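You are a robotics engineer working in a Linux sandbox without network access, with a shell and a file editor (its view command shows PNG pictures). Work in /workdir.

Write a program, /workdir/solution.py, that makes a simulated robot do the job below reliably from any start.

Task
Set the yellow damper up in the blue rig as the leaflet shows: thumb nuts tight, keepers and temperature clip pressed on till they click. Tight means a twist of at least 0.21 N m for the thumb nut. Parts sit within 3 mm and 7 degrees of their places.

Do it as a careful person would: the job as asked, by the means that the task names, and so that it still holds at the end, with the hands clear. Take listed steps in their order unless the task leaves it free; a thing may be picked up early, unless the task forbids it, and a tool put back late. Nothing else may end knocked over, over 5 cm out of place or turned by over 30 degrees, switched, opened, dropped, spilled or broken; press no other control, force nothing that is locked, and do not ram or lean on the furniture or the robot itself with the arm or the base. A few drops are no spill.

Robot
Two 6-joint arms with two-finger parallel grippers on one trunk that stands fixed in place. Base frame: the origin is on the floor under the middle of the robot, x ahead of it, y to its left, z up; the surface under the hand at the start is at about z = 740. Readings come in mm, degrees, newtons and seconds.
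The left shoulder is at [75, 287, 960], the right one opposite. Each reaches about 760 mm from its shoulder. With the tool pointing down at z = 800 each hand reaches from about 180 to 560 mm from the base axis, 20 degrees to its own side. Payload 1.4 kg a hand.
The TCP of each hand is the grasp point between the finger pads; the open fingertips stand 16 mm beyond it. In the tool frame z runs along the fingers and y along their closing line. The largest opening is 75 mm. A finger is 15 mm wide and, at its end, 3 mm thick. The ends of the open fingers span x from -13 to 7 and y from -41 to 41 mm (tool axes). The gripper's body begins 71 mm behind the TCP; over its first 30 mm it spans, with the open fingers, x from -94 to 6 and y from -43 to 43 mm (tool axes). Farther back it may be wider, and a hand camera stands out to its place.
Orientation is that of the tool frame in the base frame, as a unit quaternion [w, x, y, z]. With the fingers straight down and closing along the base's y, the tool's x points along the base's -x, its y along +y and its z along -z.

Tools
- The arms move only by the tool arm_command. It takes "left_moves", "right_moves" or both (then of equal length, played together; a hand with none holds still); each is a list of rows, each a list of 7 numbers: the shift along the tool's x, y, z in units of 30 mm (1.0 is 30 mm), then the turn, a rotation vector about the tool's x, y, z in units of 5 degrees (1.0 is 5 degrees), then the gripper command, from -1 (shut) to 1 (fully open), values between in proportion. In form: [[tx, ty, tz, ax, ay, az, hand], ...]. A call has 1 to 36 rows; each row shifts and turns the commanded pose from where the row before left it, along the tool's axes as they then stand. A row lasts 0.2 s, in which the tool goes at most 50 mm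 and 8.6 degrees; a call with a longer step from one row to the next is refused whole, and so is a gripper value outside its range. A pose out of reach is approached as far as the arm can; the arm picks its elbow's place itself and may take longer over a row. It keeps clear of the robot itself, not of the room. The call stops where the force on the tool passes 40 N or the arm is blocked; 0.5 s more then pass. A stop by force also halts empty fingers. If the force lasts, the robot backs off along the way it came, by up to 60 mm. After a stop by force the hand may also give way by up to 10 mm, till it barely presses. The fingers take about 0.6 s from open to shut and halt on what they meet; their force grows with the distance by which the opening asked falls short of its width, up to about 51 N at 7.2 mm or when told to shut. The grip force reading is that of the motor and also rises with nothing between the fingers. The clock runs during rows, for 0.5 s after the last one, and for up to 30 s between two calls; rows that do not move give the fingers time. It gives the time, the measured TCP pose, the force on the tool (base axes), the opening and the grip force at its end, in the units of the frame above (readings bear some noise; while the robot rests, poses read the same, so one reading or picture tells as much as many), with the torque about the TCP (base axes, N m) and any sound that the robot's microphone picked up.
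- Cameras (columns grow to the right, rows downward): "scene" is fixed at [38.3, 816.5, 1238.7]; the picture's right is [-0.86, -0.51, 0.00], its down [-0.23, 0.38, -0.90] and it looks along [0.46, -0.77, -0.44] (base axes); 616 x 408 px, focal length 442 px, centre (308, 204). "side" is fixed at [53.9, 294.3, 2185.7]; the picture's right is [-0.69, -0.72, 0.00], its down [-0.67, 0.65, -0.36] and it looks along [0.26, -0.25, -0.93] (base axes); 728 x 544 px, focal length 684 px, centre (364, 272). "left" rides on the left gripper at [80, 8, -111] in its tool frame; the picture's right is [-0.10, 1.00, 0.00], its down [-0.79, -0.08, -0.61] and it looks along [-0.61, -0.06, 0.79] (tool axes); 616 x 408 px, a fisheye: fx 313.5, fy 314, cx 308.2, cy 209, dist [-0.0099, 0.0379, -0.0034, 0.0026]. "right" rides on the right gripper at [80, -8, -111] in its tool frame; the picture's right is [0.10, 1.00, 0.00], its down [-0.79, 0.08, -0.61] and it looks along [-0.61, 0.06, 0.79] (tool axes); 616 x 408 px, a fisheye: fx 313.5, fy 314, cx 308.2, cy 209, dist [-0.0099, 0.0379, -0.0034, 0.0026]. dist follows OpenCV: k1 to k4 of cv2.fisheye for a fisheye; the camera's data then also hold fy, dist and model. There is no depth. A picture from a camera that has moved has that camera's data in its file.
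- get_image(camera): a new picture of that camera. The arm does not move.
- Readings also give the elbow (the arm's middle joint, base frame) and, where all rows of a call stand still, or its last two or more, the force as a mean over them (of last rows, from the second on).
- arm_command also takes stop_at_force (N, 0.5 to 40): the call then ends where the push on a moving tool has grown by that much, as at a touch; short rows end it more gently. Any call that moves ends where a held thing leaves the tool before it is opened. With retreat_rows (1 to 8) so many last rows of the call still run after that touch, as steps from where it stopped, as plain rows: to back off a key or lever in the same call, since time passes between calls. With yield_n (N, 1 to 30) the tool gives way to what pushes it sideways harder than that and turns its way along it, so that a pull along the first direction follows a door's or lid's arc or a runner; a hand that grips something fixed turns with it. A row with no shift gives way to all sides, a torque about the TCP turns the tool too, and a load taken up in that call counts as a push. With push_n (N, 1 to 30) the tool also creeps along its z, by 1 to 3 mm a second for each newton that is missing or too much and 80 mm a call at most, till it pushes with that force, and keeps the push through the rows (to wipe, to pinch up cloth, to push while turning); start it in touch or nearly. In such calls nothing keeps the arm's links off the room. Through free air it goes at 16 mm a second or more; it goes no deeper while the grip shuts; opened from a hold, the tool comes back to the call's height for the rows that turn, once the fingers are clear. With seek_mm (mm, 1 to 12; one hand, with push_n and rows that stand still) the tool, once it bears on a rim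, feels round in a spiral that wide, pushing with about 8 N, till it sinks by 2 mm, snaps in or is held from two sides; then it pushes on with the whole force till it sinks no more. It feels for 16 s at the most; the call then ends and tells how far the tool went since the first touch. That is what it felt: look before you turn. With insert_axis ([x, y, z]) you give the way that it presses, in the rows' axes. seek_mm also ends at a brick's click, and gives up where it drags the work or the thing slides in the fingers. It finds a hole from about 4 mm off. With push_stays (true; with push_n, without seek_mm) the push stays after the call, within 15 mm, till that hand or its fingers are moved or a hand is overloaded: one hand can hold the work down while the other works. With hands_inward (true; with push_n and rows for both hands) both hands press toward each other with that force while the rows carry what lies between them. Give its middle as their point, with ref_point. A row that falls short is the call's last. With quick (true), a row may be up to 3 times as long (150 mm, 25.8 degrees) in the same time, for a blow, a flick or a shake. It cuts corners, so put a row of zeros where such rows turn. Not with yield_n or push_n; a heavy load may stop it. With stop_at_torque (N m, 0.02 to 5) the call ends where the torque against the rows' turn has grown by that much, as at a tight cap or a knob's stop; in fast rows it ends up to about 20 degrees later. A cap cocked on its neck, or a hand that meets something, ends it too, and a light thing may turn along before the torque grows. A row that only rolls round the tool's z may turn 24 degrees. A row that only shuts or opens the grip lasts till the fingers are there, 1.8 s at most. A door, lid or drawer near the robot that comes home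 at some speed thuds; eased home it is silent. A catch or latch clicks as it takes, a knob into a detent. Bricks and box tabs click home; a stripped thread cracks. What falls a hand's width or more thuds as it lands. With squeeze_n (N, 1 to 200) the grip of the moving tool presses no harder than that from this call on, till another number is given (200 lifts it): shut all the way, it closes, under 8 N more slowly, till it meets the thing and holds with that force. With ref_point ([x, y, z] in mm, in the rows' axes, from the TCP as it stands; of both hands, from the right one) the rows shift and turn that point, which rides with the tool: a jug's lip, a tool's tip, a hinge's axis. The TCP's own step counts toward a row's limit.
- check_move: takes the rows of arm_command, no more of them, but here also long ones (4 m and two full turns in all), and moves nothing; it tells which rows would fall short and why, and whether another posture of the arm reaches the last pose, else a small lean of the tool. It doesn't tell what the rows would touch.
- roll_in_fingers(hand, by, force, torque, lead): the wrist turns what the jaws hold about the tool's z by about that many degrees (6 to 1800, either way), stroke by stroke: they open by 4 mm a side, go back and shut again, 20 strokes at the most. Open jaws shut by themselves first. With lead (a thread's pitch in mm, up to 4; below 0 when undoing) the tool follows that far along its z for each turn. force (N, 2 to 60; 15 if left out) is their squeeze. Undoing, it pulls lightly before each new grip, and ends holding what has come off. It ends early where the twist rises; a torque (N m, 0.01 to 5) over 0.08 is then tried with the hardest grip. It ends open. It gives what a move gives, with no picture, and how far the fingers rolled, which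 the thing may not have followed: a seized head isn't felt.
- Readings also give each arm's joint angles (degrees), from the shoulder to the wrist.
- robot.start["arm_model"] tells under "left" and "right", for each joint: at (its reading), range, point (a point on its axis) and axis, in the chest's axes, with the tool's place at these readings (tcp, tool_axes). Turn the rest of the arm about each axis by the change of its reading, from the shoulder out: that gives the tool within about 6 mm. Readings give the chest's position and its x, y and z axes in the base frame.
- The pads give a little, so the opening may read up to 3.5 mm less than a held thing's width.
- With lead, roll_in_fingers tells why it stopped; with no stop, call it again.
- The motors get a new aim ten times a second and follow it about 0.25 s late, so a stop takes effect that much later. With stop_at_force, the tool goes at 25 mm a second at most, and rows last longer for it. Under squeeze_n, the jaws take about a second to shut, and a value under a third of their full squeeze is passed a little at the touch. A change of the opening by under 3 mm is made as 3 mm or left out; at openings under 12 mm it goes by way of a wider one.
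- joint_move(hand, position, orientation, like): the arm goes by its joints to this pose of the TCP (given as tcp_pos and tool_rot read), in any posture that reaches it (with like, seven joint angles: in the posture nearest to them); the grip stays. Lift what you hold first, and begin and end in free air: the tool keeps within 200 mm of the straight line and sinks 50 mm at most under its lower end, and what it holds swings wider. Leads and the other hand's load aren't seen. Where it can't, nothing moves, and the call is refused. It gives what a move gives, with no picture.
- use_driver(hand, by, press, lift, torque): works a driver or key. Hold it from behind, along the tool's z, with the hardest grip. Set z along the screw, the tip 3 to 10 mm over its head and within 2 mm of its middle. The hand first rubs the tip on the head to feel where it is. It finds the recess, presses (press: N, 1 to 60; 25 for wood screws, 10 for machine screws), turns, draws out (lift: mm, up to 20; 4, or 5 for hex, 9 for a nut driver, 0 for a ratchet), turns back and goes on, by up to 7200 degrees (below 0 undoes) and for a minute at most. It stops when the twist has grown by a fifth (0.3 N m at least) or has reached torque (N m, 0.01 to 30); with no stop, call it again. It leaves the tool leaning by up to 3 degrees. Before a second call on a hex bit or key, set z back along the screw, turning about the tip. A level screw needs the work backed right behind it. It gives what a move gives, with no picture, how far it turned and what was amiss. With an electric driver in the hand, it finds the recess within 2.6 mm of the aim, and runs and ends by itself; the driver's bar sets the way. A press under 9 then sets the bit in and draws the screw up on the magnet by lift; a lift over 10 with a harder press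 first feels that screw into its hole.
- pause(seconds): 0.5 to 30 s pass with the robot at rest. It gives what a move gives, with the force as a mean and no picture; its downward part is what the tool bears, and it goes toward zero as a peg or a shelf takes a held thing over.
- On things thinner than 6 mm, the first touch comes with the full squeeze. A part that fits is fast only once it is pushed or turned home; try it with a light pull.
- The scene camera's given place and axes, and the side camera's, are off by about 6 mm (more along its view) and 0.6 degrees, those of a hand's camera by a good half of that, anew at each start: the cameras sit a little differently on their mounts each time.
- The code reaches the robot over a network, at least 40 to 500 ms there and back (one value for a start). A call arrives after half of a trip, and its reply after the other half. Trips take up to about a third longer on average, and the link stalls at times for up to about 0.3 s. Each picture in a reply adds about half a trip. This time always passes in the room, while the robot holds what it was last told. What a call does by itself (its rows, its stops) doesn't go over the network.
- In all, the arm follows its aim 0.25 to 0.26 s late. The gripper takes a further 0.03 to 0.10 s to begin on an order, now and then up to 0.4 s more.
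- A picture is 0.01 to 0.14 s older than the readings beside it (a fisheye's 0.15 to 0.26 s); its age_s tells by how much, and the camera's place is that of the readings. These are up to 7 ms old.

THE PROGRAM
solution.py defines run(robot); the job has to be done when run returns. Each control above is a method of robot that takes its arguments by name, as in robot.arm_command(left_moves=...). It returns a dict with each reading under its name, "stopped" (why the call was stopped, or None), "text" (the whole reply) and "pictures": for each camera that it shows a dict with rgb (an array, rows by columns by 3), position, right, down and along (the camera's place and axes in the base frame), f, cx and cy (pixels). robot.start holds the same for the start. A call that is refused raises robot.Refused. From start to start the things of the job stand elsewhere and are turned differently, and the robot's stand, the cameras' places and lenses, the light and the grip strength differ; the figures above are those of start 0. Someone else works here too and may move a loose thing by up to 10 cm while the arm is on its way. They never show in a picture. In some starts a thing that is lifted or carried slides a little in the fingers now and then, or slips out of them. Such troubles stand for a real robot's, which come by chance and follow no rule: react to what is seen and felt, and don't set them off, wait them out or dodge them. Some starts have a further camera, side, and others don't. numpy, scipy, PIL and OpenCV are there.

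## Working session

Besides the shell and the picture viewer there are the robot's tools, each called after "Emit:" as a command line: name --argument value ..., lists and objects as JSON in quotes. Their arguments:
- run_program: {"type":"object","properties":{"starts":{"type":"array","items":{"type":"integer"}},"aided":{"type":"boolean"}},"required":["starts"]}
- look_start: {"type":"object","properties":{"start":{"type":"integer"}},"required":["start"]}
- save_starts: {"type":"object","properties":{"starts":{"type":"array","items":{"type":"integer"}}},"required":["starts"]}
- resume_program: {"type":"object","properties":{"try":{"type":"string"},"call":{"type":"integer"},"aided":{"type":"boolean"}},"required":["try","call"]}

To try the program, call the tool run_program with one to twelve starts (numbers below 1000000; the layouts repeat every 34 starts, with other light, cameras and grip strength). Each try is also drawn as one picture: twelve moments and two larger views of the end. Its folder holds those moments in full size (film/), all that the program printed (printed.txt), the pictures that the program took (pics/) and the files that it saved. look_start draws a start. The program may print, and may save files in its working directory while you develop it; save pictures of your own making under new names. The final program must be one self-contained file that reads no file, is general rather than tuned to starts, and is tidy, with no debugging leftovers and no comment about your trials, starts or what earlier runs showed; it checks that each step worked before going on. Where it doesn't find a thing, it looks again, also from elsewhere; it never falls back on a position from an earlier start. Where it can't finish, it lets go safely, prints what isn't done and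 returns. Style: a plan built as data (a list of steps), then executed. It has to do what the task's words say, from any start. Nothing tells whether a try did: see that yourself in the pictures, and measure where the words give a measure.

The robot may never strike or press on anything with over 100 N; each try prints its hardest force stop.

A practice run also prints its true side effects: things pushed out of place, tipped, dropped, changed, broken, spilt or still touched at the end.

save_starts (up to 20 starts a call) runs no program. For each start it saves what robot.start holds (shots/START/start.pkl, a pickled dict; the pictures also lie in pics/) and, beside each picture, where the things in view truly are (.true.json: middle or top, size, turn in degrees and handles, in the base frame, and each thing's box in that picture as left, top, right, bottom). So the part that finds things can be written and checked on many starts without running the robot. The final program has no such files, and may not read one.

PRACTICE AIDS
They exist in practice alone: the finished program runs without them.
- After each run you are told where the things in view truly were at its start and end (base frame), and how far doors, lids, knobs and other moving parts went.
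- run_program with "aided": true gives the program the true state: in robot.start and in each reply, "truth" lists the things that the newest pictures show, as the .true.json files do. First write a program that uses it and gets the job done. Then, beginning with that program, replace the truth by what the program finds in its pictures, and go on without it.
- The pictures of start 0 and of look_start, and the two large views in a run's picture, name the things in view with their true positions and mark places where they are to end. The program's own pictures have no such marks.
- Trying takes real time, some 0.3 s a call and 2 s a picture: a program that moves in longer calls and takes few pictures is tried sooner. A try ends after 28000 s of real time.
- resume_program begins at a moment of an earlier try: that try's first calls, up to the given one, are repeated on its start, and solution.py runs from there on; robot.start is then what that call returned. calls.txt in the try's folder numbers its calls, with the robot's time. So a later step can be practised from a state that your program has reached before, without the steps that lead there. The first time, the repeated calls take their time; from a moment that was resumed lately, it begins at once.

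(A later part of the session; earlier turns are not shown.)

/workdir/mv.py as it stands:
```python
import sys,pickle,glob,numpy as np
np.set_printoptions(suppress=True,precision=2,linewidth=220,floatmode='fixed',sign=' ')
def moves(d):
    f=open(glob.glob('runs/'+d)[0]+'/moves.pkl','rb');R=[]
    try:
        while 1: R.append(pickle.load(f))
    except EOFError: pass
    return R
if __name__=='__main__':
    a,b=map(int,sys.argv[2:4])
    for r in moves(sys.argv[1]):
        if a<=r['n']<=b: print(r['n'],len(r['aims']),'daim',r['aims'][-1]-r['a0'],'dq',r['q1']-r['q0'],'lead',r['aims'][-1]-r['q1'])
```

```bash
cd /workdir && python ct.py 039_start14:297 039_start20:541 039_start20:578 039_start20:626 039_start20:672 039_start20:731 039_start25:186 039_start26:124 039_start27:518 2>&1 | tail -50
```

```text
039_start14 297 left tcp [ -7.6  56.1 111.3] z [-0.  -0.1 -1. ] x [-0.  -1.   0.1] w 35.5 F [-10.3   9.   -7. ] T [0.23, 0.08, -0.45]
   18.8 rig [ 24.6  25.8  13.6] [-34.   30.8 100.6]
   65.3 load cell [-87.5  -7.7  13.2] [   0.6  142.1   90.8]
   80.3 spacer [-80.2 -10.7  52.7] [   2.3  131.6   51.9]
039_start20 541 left tcp [   1.2  146.2  113.1] z [-0.  0. -1.] x [-1.   0.3  0. ] w 30.7 F [-4.9  1.6 16.4] T [-0.11, -0.12, 0.01]
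   11.7 load cell [ 0.3 -5.  22.2] [ -0.9 141.8  90.8]
   15.9 damper [ -2.8 -18.8  32.9] [ -1.9 127.8  80. ]
   16.0 bush [ -3.5 -14.1  33. ] [   0.   132.1   79.9]
039_start20 578 left tcp [   2.4  145.6  112.1] z [-0.  0. -1.] x [-1.   0.3  0. ] w 30.7 F [-4.   0.8 19.2] T [-0.08, -0.07, 0.03]
   11.1 load cell [  1.7   5.2  21.3] [   2.   151.1   90.8]
   15.2 damper [  0.7 -18.8  32.1] [ -3.4 127.8  79.9]
   15.2 bush [  1.5 -14.2  32.2] [ -2.9 132.5  79.9]
039_start20 626 left tcp [   0.4  147.6  112.6] z [-0.  0. -1.] x [-1.   0.2  0. ] w 30.7 F [-1.4  0.8 18.5] T [-0.12, -0.13, 0.01]
   10.7 load cell [-0.6 -6.  21.8] [ -0.9 141.8  90.8]
   15.5 damper [ -2.9 -18.3  32.5] [ -1.9 129.3  80. ]
   15.6 bush [ -4.1 -15.1  32.6] [   0.   132.1   79.9]
039_start20 672 left tcp [   2.8  147.9  111.3] z [ 0.1 -0.  -1. ] x [-1.   0.2 -0.1] w 30.7 F [-8.4 -2.8 14.1] T [-0.21, 0.15, -0.04]
   9.5 load cell [ 4.8 -6.5 20.3] [ -2.3 142.3  90.8]
   14.2 bush [  6.7 -15.9  31.1] [ -5.7 133.4  79.9]
   14.4 damper [  2.  -18.9  31.4] [ -1.9 129.3  80. ]
039_start20 731 left tcp [   2.2  144.5  110.6] z [-0.3  0.1 -0.9] x [-0.9  0.2  0.3] w 30.7 F [  1.4   2.6  13.1] T [0.07, -0.05, -0.02]
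   9.6 load cell [-4.4  6.1 19.4] [   2.   151.1   90.8]
   11.8 damper [-11.6 -18.6  28.3] [ -0.4 126.3  79.9]
   12.2 bush [-10.6 -12.8  28.7] [   0.   132.1   79.9]
039_start25 186 right tcp [  -6.1 -157.9  106.7] z [ 0.5 -0.1 -0.9] x [-0.8  0.1 -0.5] w 19.2 F [ 3.9  2.8 -0.6] T [0.06, -0.03, 0.06]
   27.4 rig [ 20.3 -12.9  40.3] [  -4.4 -170.4   61.5]
   88.9 table [ 53.6 -13.5  92.1] [  -6.1 -169.9   -0. ]
   112.8 keeper [-26.1  36.3 125.8] [  85.7 -132.8   13. ]
039_start26 124 right tcp [-102.  -313.7   78. ] z [ 0.1  0.4 -0.9] x [-0.2 -0.9 -0.4] w 19.3 F [-11.3  -7.6  32.6] T [-0.03, -0.25, 0.0]
   0.6 crosshead [ -6.6 -13.9  11.6] [ -86.6 -306.3   69.3]
   59.7 table [ 26.4 -13.8  73.1] [ -90.  -313.7    0. ]
   70.6 spacer [ 70.7 -24.9  42.4] [ -89.4 -367.5   11.9]
039_start27 518 left tcp [   2.8  146.6  116.1] z [ 0.1  0.1 -1. ] x [-0.7 -0.7 -0.1] w 29.0 F [  1.6  -0.4 -11.2] T [-0.15, 0.12, 0.01]
   9.8 load cell [  5.6   8.5  24.8] [ -5.  150.6  90.8]
   15.4 washer [  7.8  18.2  32.3] [-12.8 156.4  83. ]
   18.5 bush [  7.9  17.5  35.4] [-12.1 156.1  79.9]
```

```bash
cd /workdir && cat bm.py mv.py sh.py cz.py; grep -h SETBACK runs/039_start*/log.txt -c; for d in runs/039_start*; do echo $d; grep SETBACK $d/log.txt | cut -c1-90 | uniq -f2 -c; done
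```

```text
import os,sys,glob,json
os.environ['OMP_NUM_THREADS']='1'
from dev import *
import dev
class R: start={};Refused=Exception
MID={'load cell':(0,31,35.5),'crosshead':(0,-12.5,35.5),'damper':(0,0,18),'spacer':(0,0,6),'bush':(0,0,13.5),'washer':(0,0,1.5),'weight':(0,0,7),'sensor':(0,0,8),'saddle':(0,0,22.5),'thumb nut':(0,0,8),'keeper':(0,0,7.5)}
sol.note=lambda *a:None
def rest(path):
    cwd=os.getcwd();path=os.path.abspath(path);os.chdir('/tmp');b=restore(R,path);os.chdir(cwd);return b
def load(d):
    b=rest(d+'/c0.pkl');sv=pickle.load(open(d+'/sv.pkl','rb'));st=sv[-1];views=[]
    for r in sv[:-1]:
        h=next(h for h in b.hands if h.name==r['hand']);p=dict(st['pictures'][h.name]);p['rgb']=cv2.imdecode(r['png'],1)
        v=View(p,h.pose_at(r['links'])@h.mount);v.hand,v.links=h,r['links'];h.width=75;h.hide_fingers(v);views.append(v)
    return b,views
def truth(s):
    T={}
    for f in glob.glob(f'/workdir/shots/{s%34}/pics/*.true.json'):
        for t in json.load(open(f))['things']: T[(t['name'],tuple(t['centre']))]=t
    return list(T.values())
def start_of(d): return int(d.rstrip('/').split('start')[-1])
def origin(b):
    o=-np.mean([apply(h.base,shoulder(h.side))[:2]-shoulder(h.side)[:2] for h in b.hands],0)
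    return np.round((o-(15,27.8))/50)*50+(15,27.8)
def errors(b,s):
    o=np.r_[origin(b),740];out=[]
    for t in truth(s):
        k=next(k for k,n in TRUE.items() if n==t['name']);c=[x for x in b.loose if x.kind.name==k]
        if not c: out.append((k,999,0));continue
        x=min(c,key=lambda x:norm(apply(x.pose,MID[k])+o-t['centre']))
        out.append((k,norm((apply(x.pose,MID[k])+o-t['centre'])),wrap(yaw_of(x.pose)-t['yaw']-90,360/x.kind.symmetry)*(x.kind.symmetry<5)))
    return out
def mosaic(views,area=((-300,400),(-600,600)),z=5,cell=1.0):
    P=cells(np.array(area),z,cell);acc=np.zeros(P.shape);W=np.zeros(P.shape[:2])
    for v in views:
        px=v.project(P);t=v.pose[:3,3]-P;w=(300**2*t[...,2]/norm(t)**3)**6*sample(v.free,px,cv2.INTER_NEAREST)
        acc+=sample(v.rgb,px)*w[...,None];W+=w
    return (acc/(W[...,None]+1e-30)).astype(np.uint8)[...,::-1].copy()
def overlay(b,views,area=((-300,400),(-600,600)),cell=1.0):
    im=mosaic(views,area,5,cell)
    for t in b.loose+b.placed:
        for p in apply(t.pose,t.kind.shape.points[::2]):
            cv2.circle(im,(int((p[1]-area[1][0])/cell),int((p[0]-area[0][0])/cell)),0,(255,0,255))
    return im[::-1,::-1].copy()
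def draw(v,bodies,k=2,col=(255,0,255),im=None):
    if im is None: im=cv2.resize(v.rgb[...,::-1].copy(),None,fx=k,fy=k,interpolation=cv2.INTER_CUBIC)
    for u in v.project(v.visible_edges(bodies)[0]): cv2.circle(im,tuple(((u+.5)*k*16-8).astype(int)),10,col,-1,cv2.LINE_AA,4)
    return im
def grid(ims,cols,out='/workdir/v/a.png'):
    ims=list(ims)
    while len(ims)%cols: ims.append(ims[0]*0)
    cv2.imwrite(out,np.vstack([np.hstack(ims[i:i+cols]) for i in range(0,len(ims),cols)]))
def report(b,d):
    e=errors(b,start_of(d))
    print(d,origin(b),'missing',[k.name for k in b.missing()],'bad',[(k,round(x,1),round(y)) for k,x,y in e if x>2.5 or abs(y)>2],'leaflet',[(t.pose[:2,3].round(),round(yaw_of(t.pose))) for t in b.loose if t.kind is LEAFLET],flush=True)
if __name__=='__main__':
    for d in sorted(sum([glob.glob('runs/'+a) for a in sys.argv[2:]],[]),key=start_of):
        if sys.argv[1]=='saved': b=rest(d+'/c0.pkl')
        else: b,views=load(d);b.loose=[];b.take_stock(views,TOP)
        report(b,d)
import sys,pickle,glob,numpy as np
np.set_printoptions(suppress=True,precision=2,linewidth=220,floatmode='fixed',sign=' ')
def moves(d):
    f=open(glob.glob('runs/'+d)[0]+'/moves.pkl','rb');R=[]
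    try:
        while 1: R.append(pickle.load(f))
    except EOFError: pass
    return R
if __name__=='__main__':
    a,b=map(int,sys.argv[2:4])
    for r in moves(sys.argv[1]):
        if a<=r['n']<=b: print(r['n'],len(r['aims']),'daim',r['aims'][-1]-r['a0'],'dq',r['q1']-r['q0'],'lead',r['aims'][-1]-r['q1'])
# sh.py run n1,n2,... [cols] [scale] : sheet of overlays
import sys,cv2,numpy as np,glob
d=glob.glob('runs/'+sys.argv[1])[0];ns=sys.argv[2].split(',');cols=int(sys.argv[3]) if sys.argv[3:] else 2;k=float(sys.argv[4]) if sys.argv[4:] else .6
ims=[]
for n in ns:
    im=cv2.imread('%s/o/%04d.jpg'%(d,int(n)))
    if sys.argv[5:]:
        x0,y0,x1,y1=map(int,sys.argv[5].split(','));im=im[y0:y1,x0:x1]
    im=cv2.resize(im,None,fx=k,fy=k,interpolation=cv2.INTER_AREA);cv2.putText(im,n,(5,18),0,.6,(0,255,255),2);ims.append(im)
while len(ims)%cols: ims.append(ims[0]*0)
cv2.imwrite('v/a.png',np.vstack([np.hstack(ims[i:i+cols]) for i in range(0,len(ims),cols)]))
from dev import *
def views_of(d):
    f=open('runs/'+d+'/views.pkl','rb');R=[]
    try:
        while 1: R.append(pickle.load(f))
    except EOFError: pass
    return R
def mk(r):
    v=View.__new__(View);v.rgb=cv2.imdecode(r['png'],1);v.free=cv2.imdecode(r['free'],0);v.pose=r['pose'];v.focal=r['focal'];v.centre=r['centre'];v.lens=r['lens'];v.labels=None;return v
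if __name__=='__main__':
    ims=[]
    for r in views_of('037_start0')+views_of('036_start0'):
        if r['bodies'][0][0]=='temperature clip' and len(ims)<12:
            v=mk(r);c=v.project(apply(r['bodies'][0][1],(0,0,24))).astype(int)
            x0,y0=np.clip(c-(85,85),0,(616-170,408-170))
            im=cv2.resize(v.rgb[y0:y0+170,x0:x0+170,::-1],None,fx=2.2,fy=2.2,interpolation=cv2.INTER_CUBIC)
            im=(255*(im/255.)**.7).astype(np.uint8)
            cv2.putText(im,str(r['n']),(5,18),0,.6,(0,255,255),2);ims.append(im)
    cv2.imwrite('v/a.png',np.vstack([np.hstack(ims[i:i+4]) for i in range(0,12,4)]))
2
7
6
10
7
7
13
6
6
12
2
7
runs/039_start13
      1 [383 704] SETBACK it doesn't sit in its place
      1 [423 775] SETBACK it has slid too far in the fingers
runs/039_start14
      1 [297 624] SETBACK something is in the hand's way
      4 [435 890] SETBACK it doesn't sit in its place
      1 [571 1168] SETBACK it isn't where it was
      1 [639 1290] SETBACK it doesn't sit in its place
runs/039_start15
      6 [367 658] SETBACK it doesn't sit in its place
runs/039_start16
      4 [330 552] SETBACK it doesn't sit in its place
      6 [892 1550] SETBACK it didn't click
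runs/039_start17
      1 [280 485] SETBACK stopped in row 6 (right hand): the held thing left the tool; the command
      1 [411 698] SETBACK it doesn't sit in its place
      5 [587 995] SETBACK it is nowhere to be seen
runs/039_start18
      1 [384 762] SETBACK it doesn't sit in its place
      6 [806 1678] SETBACK no hand can take it
runs/039_start20
      2 [446 804] SETBACK it doesn't sit in its place
      5 [541 967] SETBACK something is in the hand's way
      6 [1475 2609] SETBACK it is nowhere to be seen
runs/039_start21
      6 [274 481] SETBACK no hand can take it
runs/039_start23
      6 [292 507] SETBACK it doesn't sit in its place
runs/039_start25
      2 [88 184] SETBACK it isn't where it was
      1 [186 380] SETBACK stopped in row 15 (right hand): the arm was blocked; the commanded pose 
      1 [190 390] SETBACK it isn't where it was
      2 [456 826] SETBACK it doesn't sit in its place
      6 [1003 1820] SETBACK no hand can take it
runs/039_start26
      1 [124 268] SETBACK stopped in row 4 (right hand): the force on the tool passed its limit at
      1 [266 500] SETBACK it wouldn't go on
runs/039_start27
      1 [205 437] SETBACK it isn't where it was
      1 [518 1042] SETBACK something is in the hand's way
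      1 [522 1050] SETBACK stopped in row 11 (left hand): the force on the tool passed its limit a
      1 [636 1270] SETBACK it has slid too far in the fingers
      3 [682 1362] SETBACK something is in the hand's way
```

```bash
cd /workdir && sed -n '/checkpoint c5/,/checkpoint c8/p' runs/039_start20/log.txt | grep -v ' rig step\| base step' | cut -c1-230 | head -70
```

```text
[376 680] checkpoint c5
[376 680] == bush in the eye on the load cell pin left 4.57 29 True 0.00 pitch 0.00 at [ 0.  0. 24.] [-155.6   209.27    0.  ]
[383 700] pick look step [ 1.88  0.04  0.14  0.    0.   -0.  ] sup 0.49 n 145
[388 709] shut 27.30 29 [ 0.2  -0.06 -0.29 -0.23  0.35  0.17]
[393 716] held step [-0.   -0.06 -0.34  0.29  0.    0.01] sup 0.58 n 125
[398 722] held step [-0.01 -0.05 -0.29  0.44 -0.03 -0.  ] sup 0.57 n 125
[401 727] dip [0.24 0.12 0.  ] [1.55 0.2  0.14 0.26] -> [-0.29  1.25 -6.63] [0.7 1.2 1. ]
[402 730] down [ 0.41  1.1  19.55  0.53  0.1   0.15] [-0.2 -0.8 13.6]
[407 736] after step [-0.19 -0.21  1.91  0.04 -0.04 -0.  ] sup 0.36 n 119
[407 736] STEP 5 ok cpu 1.16 [([415.0, 225.0, 825.0], 20.0, 3, [811.0, 840.0]), ([213.0, -208.0, 753.0], -66.0, 0, [740.0, 767.0])]
[407 736] checkpoint c6
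[407 736] == bush in the eye on the crosshead pin right 7.56 29 True 0.00 pitch -7.50 at [ 0.  0. 24.] [-201.49 -286.01   -0.  ]
[413 752] pick look step [-0.04  0.19 -0.04 -0.    0.   -0.  ] sup 0.56 n 160
[417 759] shut 27.60 29 [-0.89  0.83  0.2   0.17  0.01 -0.31]
[422 770] held step [ 0.49 -0.56 -0.7  -0.59 -0.65  0.  ] sup 0.58 n 115
[425 773] held step [ 0.51 -0.56 -0.68 -0.57 -0.65  0.  ] sup 0.58 n 115
[432 784] dip [-0.07 -0.29  0.  ] [ 3.48 -0.15  0.58 -0.3 ] -> [-0.81 -1.51 -6.37] [-2.2 -1.8  0.5]
[433 787] down [ 1.14 -2.38 17.55 -1.48 -0.79  0.2 ] [-0.2  3.1 10.7]
[438 793] after step [-0.44  0.44  2.23 -0.11 -0.11 -0.  ] sup 0.31 n 118
[446 804] after step [ 0.57  0.04 -0.36 -0.    0.12  0.  ] sup 0.28 n 143
[446 804] after step [ 0.57  0.04 -0.36 -0.    0.12  0.  ] sup 0.28 n 143
[446 804] SETBACK it doesn't sit in its place
[454 818] on pins? [0.38, 0.37, 0.36, 0.36, 0.25, 0.55, 0.55, 0.55, 0.37, 0.34, 0.25, 0.2, 0.15, 0.14]
[454 818] == bush in the eye on the crosshead pin right 2.64 29 True 0.00 pitch 21.95 at [ 0.  0. 24.] [   1.01 -102.47   70.86]
[458 824] pick look step [ 0.36  0.25  0.12 -0.    0.   -0.  ] sup 0.58 n 190
[468 841] shut 27.60 29 [ 0.49 -0.51  2.25  0.15  0.04 -0.01]
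[469 843] down [ 0.14  0.13 16.03  0.02 -0.02  0.  ] [-1.4  0.3  8.8]
[474 849] after step [-0.19  0.13 -1.3  -0.02 -0.06  0.  ] sup 0.35 n 67
[482 865] after step [ 0.22 -0.13  0.61  0.01  0.02 -0.  ] sup 0.31 n 182
[482 865] after step [ 0.22 -0.13  0.61  0.01  0.02 -0.  ] sup 0.31 n 182
[482 865] SETBACK it doesn't sit in its place
[490 880] on pins? [0.34, 0.34, 0.35, 0.35, 0.3, 0.52, 0.52, 0.52, 0.5, 0.38, 0.24, 0.21, 0.16, 0.15]
[490 880] == bush in the eye on the crosshead pin right 2.75 29 True 0.00 pitch 23.01 at [ 0. -0. 24.] [   0.78 -102.69   71.86]
[494 886] pick look step [-0.02  0.2  -0.13 -0.   -0.   -0.  ] sup 0.55 n 190
[498 893] shut 27.90 29 [-0.54 -0.28 -1.18 -0.13 -0.35 -0.08]
[499 895] down [ 0.4   0.21 18.64  0.03 -0.07 -0.01] [-2.7 -0.2 10. ]
[504 901] after step [-0.1   0.13 -0.37 -0.02 -0.02 -0.  ] sup 0.32 n 103
[512 916] after step [-0.16  0.01  0.5  -0.04 -0.01  0.  ] sup 0.38 n 220
[512 916] after step [-0.16  0.01  0.5  -0.04 -0.01  0.  ] sup 0.38 n 220
[512 916] STEP 6 ok cpu 5.46 [([415.0, 225.0, 825.0], 20.0, 4, [811.0, 840.0]), ([416.0, -25.0, 825.0], 69.0, 3, [810.0, 840.0])]
[512 916] checkpoint c7
[512 916] == washer on the load cell pin left 4.05 32 True 0.00 pitch 0.00 at [0. 0. 6.] [-10.36 410.68  19.  ]
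[518 930] pick look step [ 0.1   0.04  0.21  0.   -0.   -0.  ] sup 0.33 n 143
[524 941] shut 30.70 32 [-0.65 -0.63  0.62  0.1  -0.   -0.14]
[529 948] held step [ 0.05 -0.12 -0.05  0.04  0.19 -0.  ] sup 0.62 n 111
[532 951] held step [ 0.08 -0.11 -0.04  0.03  0.1  -0.  ] sup 0.57 n 111
[541 967] SETBACK something is in the hand's way
[547 976] held step [ 0.16  0.03  0.1   0.07 -0.15 -0.  ] sup 0.45 n 110
[551 983] dip [0.86 0.49 0.  ] [ 2.31  0.14 -0.1   0.07] -> [0.71 0.92 0.19] [0.  0.8 5.8]
[554 988] == washer on the load cell pin left 4.08 32 True 0.00 pitch -0.00 at [0. 0. 6.] [ -9.65 411.6   19.  ]
[558 994] pick look step [ 0.59 -0.27  0.21  0.   -0.    0.  ] sup 0.47 n 140
[561 999] shut 30.70 32 [ 0.54  1.   -0.1   0.25 -0.05 -0.12]
[566 1007] held step [-0.34  0.06 -0.35  0.08  0.27 -0.  ] sup 0.63 n 110
[569 1010] held step [-0.29  0.13 -0.38  0.04  0.24  0.  ] sup 0.57 n 110
[578 1025] SETBACK something is in the hand's way
[584 1034] held step [-0.27 -0.2  -0.16  0.09 -0.24 -0.  ] sup 0.45 n 110
[588 1042] dip [ 0.16 -0.95  0.  ] [ 4.79 -0.28  0.2  -0.01] -> [-0.48 -0.32  0.13] [-3.3 -3.3  2.4]
[591 1046] == washer on the load cell pin left 4.09 32 True 0.00 pitch 0.00 at [0. 0. 6.] [-10.07 411.31  19.  ]
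[595 1052] pick look step [ 0.89  0.06  0.03 -0.    0.   -0.  ] sup 0.38 n 138
[606 1070] shut 30.70 32 [-0.4  -1.57  0.95 -0.45  0.17 -0.51]
[611 1080] held step [-0.63  0.12 -0.23 -0.07 -0.33 -0.  ] sup 0.64 n 110
[618 1089] held step [-0.44  0.18 -0.31 -0.07 -0.12  0.  ] sup 0.61 n 111
[626 1103] SETBACK something is in the hand's way
[632 1112] held step [-0.5  -0.29 -0.08  0.4  -0.75 -0.  ] sup 0.44 n 110
[637 1121] dip [-0.14  0.93  0.  ] [2.77 0.22 0.15 0.08] -> [ 1.52  2.36 -0.24] [-1.9 -1.8  3.7]
[640 1126] == washer on the load cell pin left 4.25 32 True 0.00 pitch 0.00 at [0. 0. 6.] [ -8.6  413.74  19.  ]
[644 1132] pick look step [ 0.25 -0.29 -0.06 -0.   -0.    0.  ] sup 0.33 n 145
[649 1141] shut 30.70 32 [ 0.77  0.53 -1.44 -0.06 -0.34  0.14]
[654 1151] held step [ 0.22  0.01 -1.12  1.9   5.19 -0.06] sup 0.54 n 108
[667 1172] held step [-0.1   0.18  0.15 -0.3  -1.37  0.02] sup 0.60 n 108
```

```bash
cd /workdir && for s in 13 14 15 16 17 18 20 23 25 26 27; do echo "--- $s"; sed -n '/checkpoint c4/,/checkpoint c5/p' runs/039_start$s/log.txt | grep -v ' rig step' | tail -11 | grep 'dip\|down\|after\|STEP\|base' | cut -c1-170 | uniq;  sed -n '/checkpoint c5/,/checkpoint c7/p' runs/039_start$s/log.txt | grep ' down \|STEP' | cut -c1-150; done
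```

```text
--- 13
[295 554] base step [0. 0. 0. 0. 0. 0.] sup 0.00 n 0
[315 589] dip [ 0.55 -0.41  0.  ] [ 2.69  0.32 -0.06 -0.03] -> [ 0.69 -0.4  -8.69] [-4.5  1.8 -5. ]
[319 594] base step [-0.78  0.54 -0.   -0.   -0.   -0.01] sup 0.47 n 29
[319 594] base step [ 0.46 -0.04  0.   -0.    0.    0.19] sup 0.78 n 43
[329 611] dip [ 0.33 -0.07  0.  ] [ 2.65 -0.26  0.09 -0.12] -> [-0.82  0.42  0.64] [-1.  -0.8 -0.9]
[329 611] down [-1.22  0.94  0.76 -0.11  0.54  0.23] [-1.  -0.8 -0.9]
[340 630] after step [-0.65  1.38  1.15  0.13 -0.05 -0.08] sup 0.55 n 518
[340 630] STEP 4 ok cpu 3.46 [([514.0, 51.0, 802.0], -90.0, 0, [784.0, 820.0])]
[369 680] down [-0.15  0.93 16.32 -0.17 -0.14  0.58] [ 0.9  1.6 11.1]
[401 734] down [ 0.52  0.08  6.31 -0.06 -0.22  0.01] [0.3 0.  2.1]
[406 740] STEP 5 ok cpu 2.92 [([513.0, 176.0, 806.0], 107.0, 0, [793.0, 820.0]), ([649.0, -98.0, 753.0], 33.0, 0, [740.0, 767.0])]
[475 862] down [-0.86  0.58  4.76  0.03  0.3  -0.31] [-0.1 -0.9  3.3]
[480 868] STEP 6 ok cpu 2.34 [([513.0, 176.0, 806.0], 107.0, 0, [793.0, 820.0]), ([515.0, -74.0, 806.0], 33.0, 0, [793.0, 820.0])]
--- 14
[355 741] base step [0. 0. 0. 0. 0. 0.] sup 0.00 n 0
[365 760] dip [-0.01 -0.25  0.  ] [ 5.29  0.09 -0.47  0.22] -> [-0.07 -0.52 -8.97] [-1.8  0.  -5.3]
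[370 768] base step [ 0.9   0.   -0.   -0.    0.   -0.48] sup 0.00 n 0
[370 768] base step [0. 0. 0. 0. 0. 0.] sup 0.00 n 0
[374 776] dip [-0.18  0.04  0.  ] [ 2.48  0.14  0.45 -0.12] -> [-0.69 -1.22 -0.15] [-3.8  1.4 -3.9]
[374 776] down [-2.01 -0.91 -0.7  -0.23  1.01 -0.11] [-3.8  1.4 -3.9]
[385 797] after step [-0.74 -1.2   0.03  0.19 -0.1   0.02] sup 0.60 n 515
[385 797] STEP 4 ok cpu 4.70 [([514.0, 49.0, 802.0], -90.0, 0, [784.0, 820.0])]
[422 868] down [ 1.36  1.05 17.03 -0.09 -0.63  0.33] [ 2.4  0.  11. ]
[458 940] down [ 0.17 -0.04 17.76 -0.02 -0.06 -0.  ] [-1.5  0.2  8.7]
[491 1004] down [-0.1   0.04 17.21 -0.   -0.01 -0.  ] [-0.3 -1.3 11.3]
[527 1078] down [-0.02  0.07 17.56 -0.12  0.06  0.18] [-1.9 -0.3  7. ]
[560 1144] down [ 0.69  0.08  6.39 -0.02 -0.31  0.01] [0.2 0.7 1.1]
[565 1151] STEP 5 ok cpu 9.13 [([514.0, 175.0, 806.0], -75.0, 0, [793.0, 820.0]), ([402.0, -211.0, 753.0], -27.0, 0, [740.0, 767.0])]
[626 1268] down [ 1.87  1.17 18.31  0.31 -0.28 -0.1 ] [-0.3  0.2 11.2]
[656 1323] down [ 0.25  0.15  3.21  0.1  -0.2  -0.  ] [-0.7  0.5 -2. ]
[661 1330] STEP 6 ok cpu 5.09 [([514.0, 175.0, 806.0], -74.0, 0, [793.0, 820.0]), ([516.0, -76.0, 806.0], 1.0, 0, [793.0, 820.0])]
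--- 15
[278 515] base step [0. 0. 0. 0. 0. 0.] sup 0.00 n 0
[281 520] dip [0.05 0.44 0.  ] [ 2.43 -0.05  0.27  0.11] -> [-1.53  1.08 -6.59] [-5.4  0.6 -5.7]
[294 540] base step [ 0.3   0.08 -0.   -0.    0.    0.02] sup 0.18 n 31
[294 540] base step [ 0.32  0.03 -0.   -0.    0.    0.06] sup 0.70 n 85
[307 561] dip [-0.05  1.04  0.  ] [2.63 0.42 0.44 0.31] -> [0.47 0.9  1.9 ] [-5.4  2.1 -3.5]
[307 561] down [0.33 1.01 1.62 0.47 0.68 0.58] [-5.4  2.1 -3.5]
[318 580] after step [-1.42 -0.25 -0.31  0.02 -0.12  0.88] sup 0.58 n 705
[318 580] STEP 4 ok cpu 3.43 [([613.0, 99.0, 802.0], -89.0, 0, [784.0, 820.0])]
[354 640] down [-0.86 -0.54 19.09 -0.91 -0.19  0.32] [2.  0.9 6. ]
[387 689] down [ 0.2  -0.12 17.92 -0.11 -0.09  0.17] [-3.   0.9  8.5]
[421 740] down [-0.19  0.2  18.07  0.08  0.04  0.04] [-3.1  0.9  5.6]
[456 788] down [-0.44 -1.84 16.99 -0.46 -0.07 -0.29] [-1.8  2.5 10.3]
[485 827] down [ 0.97  0.18 17.92 -0.04 -0.58  0.08] [-6.4  1.   8.4]
[514 867] down [ 0.43  0.23 17.46 -0.22 -0.46 -0.12] [-5.6  1.2  6.9]
[527 884] STEP 5 FAILED cpu 10.66 [([616.0, 225.0, 825.0], -89.0, 5, [811.0, 840.0]), ([506.0, -78.0, 753.0], 80.0, 0, [740.0, 767.0])]
--- 16
[244 424] base step [0. 0. 0. 0. 0. 0.] sup 0.00 n 0
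[251 435] dip [0.12 0.39 0.  ] [ 4.35 -0.09  0.06 -0.01] -> [-2.23  0.86 -7.3 ] [-4.9  0.5 -6.9]
[255 440] base step [ 0.02  0.08  0.   -0.    0.   -0.  ] sup 0.65 n 31
[255 440] base step [ 0.15  0.03 -0.    0.    0.    0.1 ] sup 0.69 n 15
[274 469] dip [-1.14  0.67  0.  ] [ 2.99 -0.11  0.23  0.11] -> [-1.2   0.7   0.41] [-0.9 -0.1 -3.2]
[274 469] down [-1.56  0.84  0.73 -0.01  0.48 -0.01] [-0.9 -0.1 -3.2]
[285 485] after step [-1.35  0.74  0.24  0.13  0.   -0.08] sup 0.69 n 506
[285 485] STEP 4 ok cpu 3.30 [([464.0, 50.0, 802.0], -90.0, 0, [784.0, 820.0])]
[317 536] down [-0.2   0.31 15.31  0.02  0.34  0.53] [-0.2 -0.9 11.2]
[346 580] down [ 0.26 -0.16 17.37 -0.04 -0.06  0.09] [-1.6 -1.3  8.7]
[351 585] STEP 5 ok cpu 3.01 [([465.0, 175.0, 806.0], -38.0, 0, [793.0, 820.0]), ([542.0, -189.0, 753.0], 79.0, 0, [740.0, 767.0])]
[391 646] down [ 1.93  0.29 18.35  0.28 -0.21 -0.05] [-2.8 -0.9 11.7]
[421 698] down [ 0.15  0.08 17.91  0.03 -0.05  0.  ] [-1.4 -0.1 10.7]
[450 745] down [ 0.21  0.08 18.38 -0.23 -0.13  0.23] [-1.3 -1.2  6.9]
[479 789] down [-0.31 -0.13  4.81 -0.18  0.36 -0.1 ] [ 0.2 -1.4  4.9]
[484 795] STEP 6 ok cpu 6.59 [([465.0, 175.0, 806.0], -38.0, 0, [793.0, 820.0]), ([465.0, -75.0, 807.0], 89.0, 0, [793.0, 820.0])]
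--- 17
[891 1529] STEP 4 FAILED cpu 65.98 [([460.0, 104.0, 802.0], -90.0, 0, [784.0, 820.0])]
--- 18
[285 578] base step [0. 0. 0. 0. 0. 0.] sup 0.00 n 0
[294 595] dip [ 0.25 -0.4   0.  ] [ 3.39 -0.35  0.53 -0.13] -> [-1.48  0.09 -5.22] [-3.1  1.1 -4.7]
[300 604] base step [-0.66 -0.42  0.    0.   -0.    0.02] sup 0.45 n 29
[300 604] base step [-0.08  0.01  0.    0.    0.   -0.03] sup 0.80 n 55
[307 617] dip [ 0.08 -0.26  0.  ] [ 2.56  0.21  0.39 -0.02] -> [ 0.06  0.23 -0.6 ] [-5.9  0.6 -4.8]
[307 617] down [-0.68 -0.57 -0.39  0.2   0.67 -0.09] [-5.9  0.6 -4.8]
[318 635] after step [-0.35 -0.95  0.58  0.09 -0.04 -0.31] sup 0.65 n 533
[318 635] STEP 4 ok cpu 3.29 [([514.0, 98.0, 802.0], -90.0, 0, [784.0, 820.0])]
[341 680] down [ 0.87 -0.3  16.82 -0.12  0.16  0.28] [ 0.8 -0.4 10.3]
[346 687] STEP 5 ok cpu 1.15 [([514.0, 224.0, 806.0], 150.0, 0, [793.0, 820.0]), ([722.0, -297.0, 753.0], 109.0, 0, [740.0, 767.0])]
[371 737] down [ 1.58 -0.05 16.84  0.07 -0.01 -0.31] [-5.8 -2.6 10.6]
[400 794] down [ 0.5   0.02  5.91 -0.1  -0.    0.18] [0.9 0.3 3.5]
[405 801] STEP 6 ok cpu 2.91 [([514.0, 225.0, 806.0], 150.0, 0, [793.0, 820.0]), ([516.0, -25.0, 806.0], 137.0, 0, [793.0, 820.0])]
--- 20
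[336 615] base step [0. 0. 0. 0. 0. 0.] sup 0.00 n 0
[351 640] dip [0.26 0.7  0.  ] [ 0.57  0.    0.01 -0.08] -> [-0.33  0.18 -8.39] [-0.4 -1.1 -4.4]
[355 646] base step [0. 0. 0. 0. 0. 0.] sup 0.00 n 0
[365 663] dip [-0.26  0.18  0.  ] [ 2.7  -0.26  0.14  0.1 ] -> [-0.76  1.18  0.19] [-2.6 -3.4 -3.1]
[365 663] down [-0.87  0.78  0.13 -0.43  0.47  0.23] [-2.6 -3.4 -3.1]
[376 680] after step [-1.04  2.44  0.15 -0.08  0.05  0.47] sup 0.68 n 399
[376 680] STEP 4 ok cpu 4.86 [([414.0, 102.0, 802.0], -90.0, 0, [784.0, 820.0])]
[402 730] down [ 0.41  1.1  19.55  0.53  0.1   0.15] [-0.2 -0.8 13.6]
[407 736] STEP 5 ok cpu 1.16 [([415.0, 225.0, 825.0], 20.0, 3, [811.0, 840.0]), ([213.0, -208.0, 753.0], -66.0, 0, [740.0, 767.0])]
[433 787] down [ 1.14 -2.38 17.55 -1.48 -0.79  0.2 ] [-0.2  3.1 10.7]
[469 843] down [ 0.14  0.13 16.03  0.02 -0.02  0.  ] [-1.4  0.3  8.8]
[499 895] down [ 0.4   0.21 18.64  0.03 -0.07 -0.01] [-2.7 -0.2 10. ]
[512 916] STEP 6 ok cpu 5.46 [([415.0, 225.0, 825.0], 20.0, 4, [811.0, 840.0]), ([416.0, -25.0, 825.0], 69.0, 3, [810.0, 840.0])]
--- 23
[220 390] base step [0. 0. 0. 0. 0. 0.] sup 0.00 n 0
[234 413] dip [-0.63  0.6   0.  ] [ 1.   -0.04  0.37 -0.17] -> [-1.04  0.82 -6.35] [-1.  -0.2 -4.5]
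[238 418] base step [-0.1   0.12 -0.   -0.   -0.   -0.  ] sup 0.21 n 29
[238 418] base step [ 0.13  0.1  -0.    0.    0.    0.18] sup 0.79 n 43
[248 434] dip [-0.3  -0.45  0.  ] [2.71 0.07 0.04 0.08] -> [ 1.8  -0.72  0.22] [-1.   0.4 -2.4]
[248 434] down [ 1.61 -0.9   0.91 -0.08 -0.06  0.25] [-1.   0.4 -2.4]
[259 450] after step [ 1.25 -0.57  0.52 -0.26 -0.06  0.33] sup 0.69 n 505
[259 450] STEP 4 ok cpu 3.19 [([466.0, 149.0, 802.0], -90.0, 0, [784.0, 820.0])]
[279 487] down [ 0.21  0.02 18.45 -0.13  0.24  0.23] [ 0.8 -0.3 11.9]
[308 531] down [ 0.53 -0.03 17.6  -0.   -0.07 -0.  ] [-0.7 -0.1 11.3]
[338 583] down [-0.13  0.01 17.93  0.    0.02  0.  ] [ 0.7  0.7 12.4]
[369 633] down [ 0.18  0.09 18.14 -0.   -0.03  0.01] [ 1.3  0.2 10.9]
[400 681] down [ 0.1  -0.06  3.61 -0.04  0.07  0.08] [-0.8  0.1  1.7]
[405 686] STEP 5 ok cpu 8.50 [([464.0, 274.0, 807.0], -59.0, 0, [793.0, 820.0]), ([577.0, -244.0, 753.0], 65.0, 0, [740.0, 767.0])]
[510 843] down [ 3.21  1.64 19.66  0.23 -0.25 -0.11] [-0.1 -1.4 11.9]
[541 906] down [ 0.2  -0.25 18.25 -0.1  -0.   -0.01] [-0.2 -1.2 10.1]
[576 963] down [ 0.15 -0.09 18.59 -0.02 -0.04 -0.  ] [-0.5  1.5  9.4]
[581 968] STEP 6 ok cpu 6.49 [([464.0, 274.0, 806.0], -59.0, 0, [793.0, 820.0]), ([465.0, 25.0, 825.0], 111.0, 4, [810.0, 840.0])]
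--- 25
[372 695] base step [0. 0. 0. 0. 0. 0.] sup 0.00 n 0
[383 712] dip [-0.21  0.32  0.  ] [ 2.6   0.03  0.56 -0.06] -> [-2.97  0.16 -9.6 ] [-5.4  1.8 -5.4]
[390 722] base step [ 0.36 -0.36  0.    0.    0.    0.01] sup 0.35 n 27
[390 722] base step [-0.31 -0.01  0.   -0.    0.    0.1 ] sup 0.74 n 70
[395 730] dip [-0.44 -0.4   0.  ] [ 4.94  0.11  0.11 -0.16] -> [-0.63 -0.39  0.11] [-6.   1.2 -4.1]
[395 730] down [-0.53 -0.8  -0.19  0.28  0.61 -0.25] [-6.   1.2 -4.1]
[406 747] after step [ 0.12 -0.69  1.75  0.08 -0.26 -0.06] sup 0.49 n 533
[406 747] STEP 4 ok cpu 3.17 [([565.0, 98.0, 802.0], -90.0, 0, [784.0, 820.0])]
[443 805] down [-0.79 -0.73 14.66 -0.34  0.27  0.38] [-0.3  1.3 10.7]
[482 872] down [ 0.55 -0.1   7.16 -0.07  0.18  0.19] [-0.3 -0.5  0.6]
[487 877] STEP 5 ok cpu 2.92 [([565.0, 224.0, 806.0], -22.0, 0, [793.0, 820.0]), ([344.0, -175.0, 753.0], -79.0, 0, [740.0, 767.0])]
[537 960] down [ 0.29 -0.21 15.98 -0.2   0.36  0.13] [-0.7 -0.3  8.8]
[571 1006] down [-0.05 -0.04 15.8  -0.03  0.06 -0.  ] [-3.2 -2.1  6.5]
[576 1012] STEP 6 ok cpu 3.54 [([565.0, 224.0, 806.0], -22.0, 0, [793.0, 820.0]), ([566.0, -26.0, 806.0], -120.0, 0, [793.0, 820.0])]
--- 26
[403 749] base step [0. 0. 0. 0. 0. 0.] sup 0.00 n 0
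[406 754] dip [ 0.19 -0.22  0.  ] [ 5.29 -0.24 -0.46  0.03] -> [-0.66  0.39 -6.02] [-2.6 -0.9 -5.1]
[410 759] base step [-0.6   0.45 -0.   -0.   -0.   -0.01] sup 0.69 n 31
[410 759] base step [ 0.12  0.08 -0.    0.    0.    0.27] sup 0.81 n 58
[416 770] dip [ 0.47 -0.39  0.  ] [ 1.77 -0.14  0.1   0.11] -> [ 0.32 -1.16  0.78] [-1.8  0.3 -1.3]
[416 770] down [-0.2  -0.95  0.96 -0.37  0.14  0.15] [-1.8  0.3 -1.3]
[427 789] after step [ 0.16 -0.19  0.8  -0.16 -0.19 -0.06] sup 0.74 n 549
[427 789] STEP 4 ok cpu 3.19 [([464.0, 150.0, 802.0], -90.0, 0, [784.0, 820.0])]
[452 835] down [ 0.38  0.69  5.64 -0.03 -0.07 -0.05] [0.6 0.1 1.1]
[457 841] STEP 5 ok cpu 1.08 [([464.0, 275.0, 806.0], 44.0, 0, [793.0, 820.0]), ([570.0, -113.0, 753.0], -101.0, 0, [740.0, 767.0])]
[488 898] down [ 1.89  0.43  9.38 -0.15 -0.35  0.59] [-0.7  0.3  2. ]
[493 904] STEP 6 ok cpu 1.37 [([464.0, 275.0, 806.0], 44.0, 0, [793.0, 820.0]), ([464.0, 25.0, 806.0], -71.0, 0, [793.0, 820.0])]
--- 27
[273 570] base step [0. 0. 0. 0. 0. 0.] sup 0.00 n 0
[282 587] dip [-0.15  0.39  0.  ] [ 3.89 -0.1  -0.01  0.11] -> [ -2.51   1.16 -10.75] [-2.1  0.4 -4.4]
[286 593] base step [-0.42 -0.36  0.    0.   -0.    0.01] sup 0.48 n 31
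[286 593] base step [ 0.13  0.09 -0.    0.    0.    0.16] sup 0.67 n 38
[292 604] dip [0.51 0.12 0.  ] [ 1.76 -0.1  -0.07 -0.02] -> [ 2.63 -0.35  0.99] [ 1.1 -0.6 -1.1]
[292 604] down [ 2.81 -0.42  1.16 -0.23 -0.46  0.18] [ 1.1 -0.6 -1.1]
[303 624] after step [ 2.57 -0.02  0.48 -0.15  0.03  0.07] sup 0.67 n 586
[303 624] STEP 4 ok cpu 3.41 [([467.0, 100.0, 802.0], -90.0, 0, [784.0, 820.0])]
[326 675] down [ 0.41 -0.45 18.3   0.21  0.52  0.64] [ 1.3  1.8 10.3]
[331 682] STEP 5 ok cpu 1.11 [([464.0, 225.0, 825.0], -47.0, 0, [811.0, 838.0]), ([585.0, -42.0, 753.0], -53.0, 0, [740.0, 767.0])]
[368 756] down [ 1.71  1.06 17.05  0.3  -0.61 -0.07] [-1.8 -2.1 12.2]
[381 781] STEP 6 ok cpu 1.88 [([464.0, 225.0, 825.0], -49.0, 1, [811.0, 839.0]), ([464.0, -25.0, 806.0], -58.0, 0, [793.0, 820.0])]
```

```bash
cd /workdir && sed -n '1,/checkpoint c2/p' runs/039_start25/log.txt | grep -v ' rig step\| base step' | cut -c1-200 | head -48; echo; sed -n '/checkpoint c1/,/checkpoint c2/p' runs/039_start26/log.txt | grep -v ' rig step\| base step' | cut -c1-200 | head -50
```

```text
[84 149] calibrated 23 74.88 [-0.2  -0.4   0.01 -0.46  0.33 -0.01  0.94 -1.86 -1.1  -0.   -0.32 -0.1   0.35  0.38  0.   -0.6   0.54 -1.07  0.22  0.62 -0.23  0.    0.44  1.    0.12 -1.2  -0.   -0.44  0
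 -0.    0.27 -0.1  -0.13 -0.43  0.   -1.24  0.48 -0.15 -0.51 -0.08 -0.48  0.   -0.43 -0.19 -0.21  0.11  0.  ]
[84 149] washer 0.30 641 [ 0.31 -0.02  0.   -0.    0.   -0.  ]
[84 149] washer 0.34 651 [-0.13  0.03 -0.    0.    0.    0.  ]
[84 149] missing []
[84 149] checkpoint c0
[84 149] == load cell on its pad left 22.88 9.60 False 0.00 pitch 30.00 at [ 0.  0. 36.] [ 41.23 414.98  -0.  ]
[88 184] pick look step [ 0.22 -0.44  0.02  0.    0.   -0.08] sup 0.04 n 412
[88 184] SETBACK it isn't where it was
[104 215] missing []
[104 215] == load cell on its pad left 25.50 9.60 False 0.00 pitch 45.00 at [ 0.  0. 36.] [ 99.99 420.59  -0.  ]
[108 229] pick look step [-0.21 -0.19 -1.66  0.    0.    0.05] sup 0.47 n 412
[120 249] shut 9.20 9.60 [ 0.76 -0.27 -1.22  0.27 -0.1   0.22]
[125 258] held step [ 0.49 -0.88  1.21 -0.05 -0.21  0.05] sup 0.46 n 327
[128 263] dip [-0.1  -0.24  0.  ] [ 4.38  0.03 -0.35 -0.23] -> [ 0.71 -0.42 -0.5 ] [-0.6 -0.4  3.3]
[131 268] == load cell on its pad left 4.60 36.00 True 0.00 pitch 15.00 at [ 0. 32. 14.] [-179.29  239.59    0.  ]
[135 277] pick look step [-0.65 -1.08 -0.1   0.   -0.   -0.51] sup 0.66 n 341
[140 285] shut 35.90 36.00 [-0.39 -0.38 -1.07  0.03  0.07 -0.15]
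[145 297] held step [ 0.2  -0.23 -0.09 -0.01  0.01 -0.  ] sup 0.63 n 220
[150 303] held step [ 0.18 -0.17 -0.03  0.03 -0.02 -0.02] sup 0.63 n 220
[155 311] dip [-0.02 -0.05  0.  ] [1.87 0.31 0.59 0.04] -> [-1.18  0.35 -7.73] [-4.1  0.3 -1.7]
[156 313] down [-0.18  0.37 -0.47  0.11 -0.05 -0.16] [ 5.8 -0.4  0.2]
[161 319] after step [-0.27  0.4   0.51  0.08  0.09 -0.2 ] sup 0.68 n 303
[161 319] STEP 0 ok cpu 10.84 [([565.0, 256.0, 795.0], -90.0, 0, [760.0, 831.0])]
[161 319] checkpoint c1
[161 319] == crosshead on the carriage right 18.08 9.60 True 0.00 pitch 37.50 at [ 0.  0. 46.] [ 135.18 -233.05    0.  ]
[168 344] pick look step [ 8.49  2.22  1.91 -0.    0.    0.01] sup 0.80 n 327
[168 344] SETBACK it isn't where it was
[184 364] missing []
[184 364] == crosshead on the carriage right 18.82 9.60 True 0.00 pitch 37.50 at [ 0.  0. 46.] [ 135.73 -232.89   -0.  ]
[186 380] SETBACK stopped in row 15 (right hand): the arm was blocked; the commanded pose is now the measured one
[186 380] == crosshead on the carriage right 18.82 9.60 True 0.00 pitch 37.50 at [ 0.  0. 46.] [ 135.73 -232.89   -0.  ]
[190 390] pick look step [ 0.24 -0.51  0.11  0.    0.    0.  ] sup 0.12 n 327
[190 390] SETBACK it isn't where it was
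[206 412] missing []
[206 412] == crosshead on the carriage right 26.68 9.60 False 0.00 pitch 52.50 at [ 0.  0. 36.] [ 143.91 -224.81   -0.  ]
[210 426] pick look step [ 1.    4.12 -0.86 -0.    0.    2.69] sup 0.65 n 366
[220 443] shut 9.20 9.60 [ 0.85  0.31 -0.72  0.73 -0.63  0.04]
[225 451] held step [-0.19  0.83 -0.88 -0.07 -0.08  0.21] sup 0.71 n 302
[227 455] dip [-0.56 -0.38  0.  ] [ 5.42  0.   -0.4  -0.24] -> [-3.13  0.03 -1.38] [-0.8 -0.6  0.1]
[230 460] == crosshead on the carriage right 5.09 9.60 True 0.00 pitch 30.00 at [ 0.  0. 36.] [-163.27 -100.04   -0.  ]
[234 467] pick look step [-1.27 -0.35 -1.58 -0.   -0.    0.09] sup 0.72 n 372
[237 472] shut 9.20 9.60 [-1.12 -0.99 -0.56 -0.28 -0.15  0.38]
[242 480] held step [ 0.37  0.72  0.08  0.2  -0.03 -0.57] sup 0.77 n 286
[247 486] held step [ 0.36  0.74  0.06  0.17 -0.02 -0.59] sup 0.80 n 286
[262 510] dip [-1.34 -0.31  0.  ] [ 3.11 -0.25  0.6   0.22] -> [-1.8   0.12 -7.11] [-3.9 -2.8 -1.6]
[263 512] down [ 0.33  0.04 -1.4   0.1   0.07 -0.38] [3.7 2.4 2.5]
[268 517] after step [ 0.44  0.03 -0.2  -0.11  0.09 -0.46] sup 0.78 n 309

[116 245] checkpoint c1
[116 245] == crosshead on the carriage right 4.29 9.60 True 0.00 pitch 22.50 at [ 0.  0. 36.] [ -91.44 -305.9     0.  ]
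[122 263] pick look step [ 0.59  0.13 -1.04  0.    0.   -0.18] sup 0.57 n 313
[124 268] SETBACK stopped in row 4 (right hand): the force on the tool passed its limit at 44 N (the readings are from after the stop); the commanded pose is now the measured one
[144 297] missing []
[144 297] == crosshead on the carriage right 4.65 9.60 True 0.00 pitch 22.50 at [ 0.  0. 36.] [ -78.12 -298.17   -0.  ]
[148 307] pick look step [ 0.07  0.04 -1.02  0.    0.   -0.1 ] sup 0.53 n 374
[152 315] shut 9.00 9.60 [ 0.08  0.14 -0.1   0.08  0.05 -0.11]
[157 324] held step [ 0.5   0.22 -0.04  0.13  0.24  0.28] sup 0.67 n 286
[160 327] held step [0.41 0.23 0.06 0.16 0.26 0.23] sup 0.68 n 285
[170 345] dip [-0.26 -0.36  0.  ] [ 3.1  -0.22 -0.1  -0.2 ] -> [3.62 3.1  0.62] [-1.1 -1.7  1.8]
[173 347] held step [0.41 0.17 0.05 0.24 0.3  0.36] sup 0.69 n 285
[178 356] dip [-0.09 -0.18  0.  ] [ 4.25 -0.04  0.11 -0.03] -> [-1.93 -1.8  -0.65] [-5.1 -2.6  1. ]
[181 359] held step [0.46 0.23 0.01 0.15 0.21 0.25] sup 0.68 n 286
[193 381] dip [ 0.29 -0.17  0.  ] [ 2.31  0.1   0.34 -0.05] -> [ 0.11 -0.2  -0.19] [-2.9 -2.4  1.6]
[196 383] held step [0.45 0.2  0.02 0.21 0.18 0.28] sup 0.70 n 285
[210 409] dip [-0.47 -0.26  0.  ] [ 4.61 -0.01 -0.67 -0.14] -> [-2.66 -1.6  -1.17] [-3.1 -2.5  1.8]
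[213 412] held step [ 0.56  0.19 -0.08  0.19  0.13  0.23] sup 0.67 n 286
[220 425] dip [0.29 0.   0.  ] [1.88 0.34 0.03 0.06] -> [ 0.69  0.48 -0.1 ] [-1.8 -0.9  2.7]
[223 428] held step [ 0.5   0.2  -0.    0.19  0.18  0.21] sup 0.67 n 286
[232 444] dip [0.42 0.38 0.  ] [ 0.85 -0.26 -0.26  0.23] -> [ 3.08  2.69 -0.24] [-1.4  0.2  3.9]
[235 447] held step [ 0.56  0.21 -0.07  0.17  0.16  0.2 ] sup 0.66 n 286
[247 469] dip [0.09 0.39 0.  ] [1.61 0.63 0.27 0.34] -> [0.04 0.35 0.15] [-2.8 -2.7  1.2]
[250 471] held step [0.47 0.23 0.03 0.16 0.15 0.2 ] sup 0.68 n 285
[265 499] dip [-0.4   0.12  0.  ] [ 3.62 -0.52 -0.21  0.22] -> [-0.16  0.59  2.49] [-2.1 -3.4  3.5]
[266 500] SETBACK it wouldn't go on
[272 510] held step [-0.94  0.1  -3.46  0.1   0.81  0.41] sup 0.51 n 292
[278 522] dip [-0.8   0.06  0.  ] [ 4.07  0.19  0.28 -0.18] -> [-1.31 -0.54  0.07] [-1.2  0.6  2.8]
[281 527] == crosshead on the carriage right 4.13 9.60 True 0.00 pitch 22.50 at [ 0.  0. 36.] [ -21.31 -320.54    0.  ]
[285 532] pick look step [ 0.19  0.45 -0.99  0.    0.    0.02] sup 0.63 n 328
[288 538] shut 9.00 9.60 [ 0.33 -0.08 -0.98  0.02 -0.07  0.03]
[293 546] held step [ 0.66  0.33 -0.24  0.16  0.09 -0.04] sup 0.76 n 233
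[297 551] held step [ 0.66  0.32 -0.24  0.17  0.11 -0.04] sup 0.76 n 233
[305 566] dip [-0.04 -0.3   0.  ] [ 2.29 -0.56 -0.34  0.02] -> [-0.6  -0.33 -6.32] [ 0.1 -0.6 -0.9]
[306 568] down [ 0.04  0.27  1.81 -0.38 -0.27 -0.12] [-0.2 -0.6 -0.5]
[311 574] after step [-0.93  0.02 -0.18 -0.07  0.14  0.91] sup 0.72 n 295
[311 574] STEP 1 ok cpu 7.79 [([464.0, 12.0, 795.0], -89.0, 0, [760.0, 831.0])]
[311 574] checkpoint c2
[682 1312] checkpoint c10
[682 1312] == thumb nut tight on the crosshead pin left 4.19 30 True 120.00 pitch 22.50 at [ 0.  -0.  11.5] [-157.95 -189.43    0.  ]
[686 1322] pick look step [ 0.91 -0.7   0.53 -0.    0.   -0.  ] sup 0.59 n 157
[691 1332] shut 28.80 30 [-1.03  1.27 -1.14  0.37 -0.13 -0.35]
[696 1342] held step [-0.01 -0.05 -0.15 -0.33  0.67 -0.  ] sup 0.49 n 97
[700 1347] held step [ 0.09 -0.11 -0.06 -0.65  1.3  -0.01] sup 0.55 n 97
[704 1354] dip [-0.41 -0.11  0.  ] [ 2.64  0.15 -0.09 -0.02] -> [-0.19 -0.87 -1.27] [-0.4  0.6  5.5]
[706 1358] pulled 2.34 [0.46 0.99 1.79]
[711 1370] stroke 119.46 None 119.46 [0.   0.05 0.06] [-0.65 -1.16 -3.17] 
[716 1383] stroke 119.87 None 239.33 [0.   0.1  0.02] [-0.9  -1.46 -3.18] 
[721 1396] stroke 119.62 None 358.95 [-0.01  0.14  0.07] [-0.53 -1.88 -3.77] 
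[726 1409] stroke 119.54 None 478.49 [0.08 0.16 0.05] [-0.74 -1.07 -4.17] 
```

```bash
cd /workdir && grep ' rig step' runs/039_start26/log.txt | sed -n '4,16p' | cut -c1-120; python sh.py 039_start26 160,173,297,311 2 0.62
```

```text
[157 324] rig step [ 0.27  0.35  0.07  0.09 -0.06  0.01] sup 0.66 n 492
[160 327] rig step [ 0.41  0.8   0.36  0.15 -0.1   0.03] sup 0.68 n 480
[173 347] rig step [ 1.07  0.91  0.81  0.18 -0.33 -0.09] sup 0.67 n 480
[181 359] rig step [ 0.92  0.39  0.73  0.02 -0.24 -0.12] sup 0.66 n 484
[196 383] rig step [ 0.79  0.76  1.    0.15 -0.33 -0.01] sup 0.67 n 471
[213 412] rig step [ 1.06  0.18  0.37  0.06 -0.26 -0.14] sup 0.65 n 496
[223 428] rig step [ 0.64  0.29  0.79  0.18 -0.26 -0.04] sup 0.67 n 461
[235 447] rig step [ 0.76  0.29  0.65  0.08 -0.27 -0.07] sup 0.65 n 474
[250 471] rig step [ 0.64  0.41  0.83  0.16 -0.24 -0.03] sup 0.66 n 484
[293 546] rig step [ 1.07  0.07 -0.16  0.08 -0.22 -0.24] sup 0.66 n 547
[297 551] rig step [ 0.49  0.37 -0.03  0.1  -0.21 -0.04] sup 0.66 n 504
[311 574] rig step [ 0.21  0.6   0.12  0.12 -0.22 -0.01] sup 0.68 n 552
[329 611] rig step [ 0.77  0.15 -0.24  0.09 -0.08  0.01] sup 0.83 n 899
```

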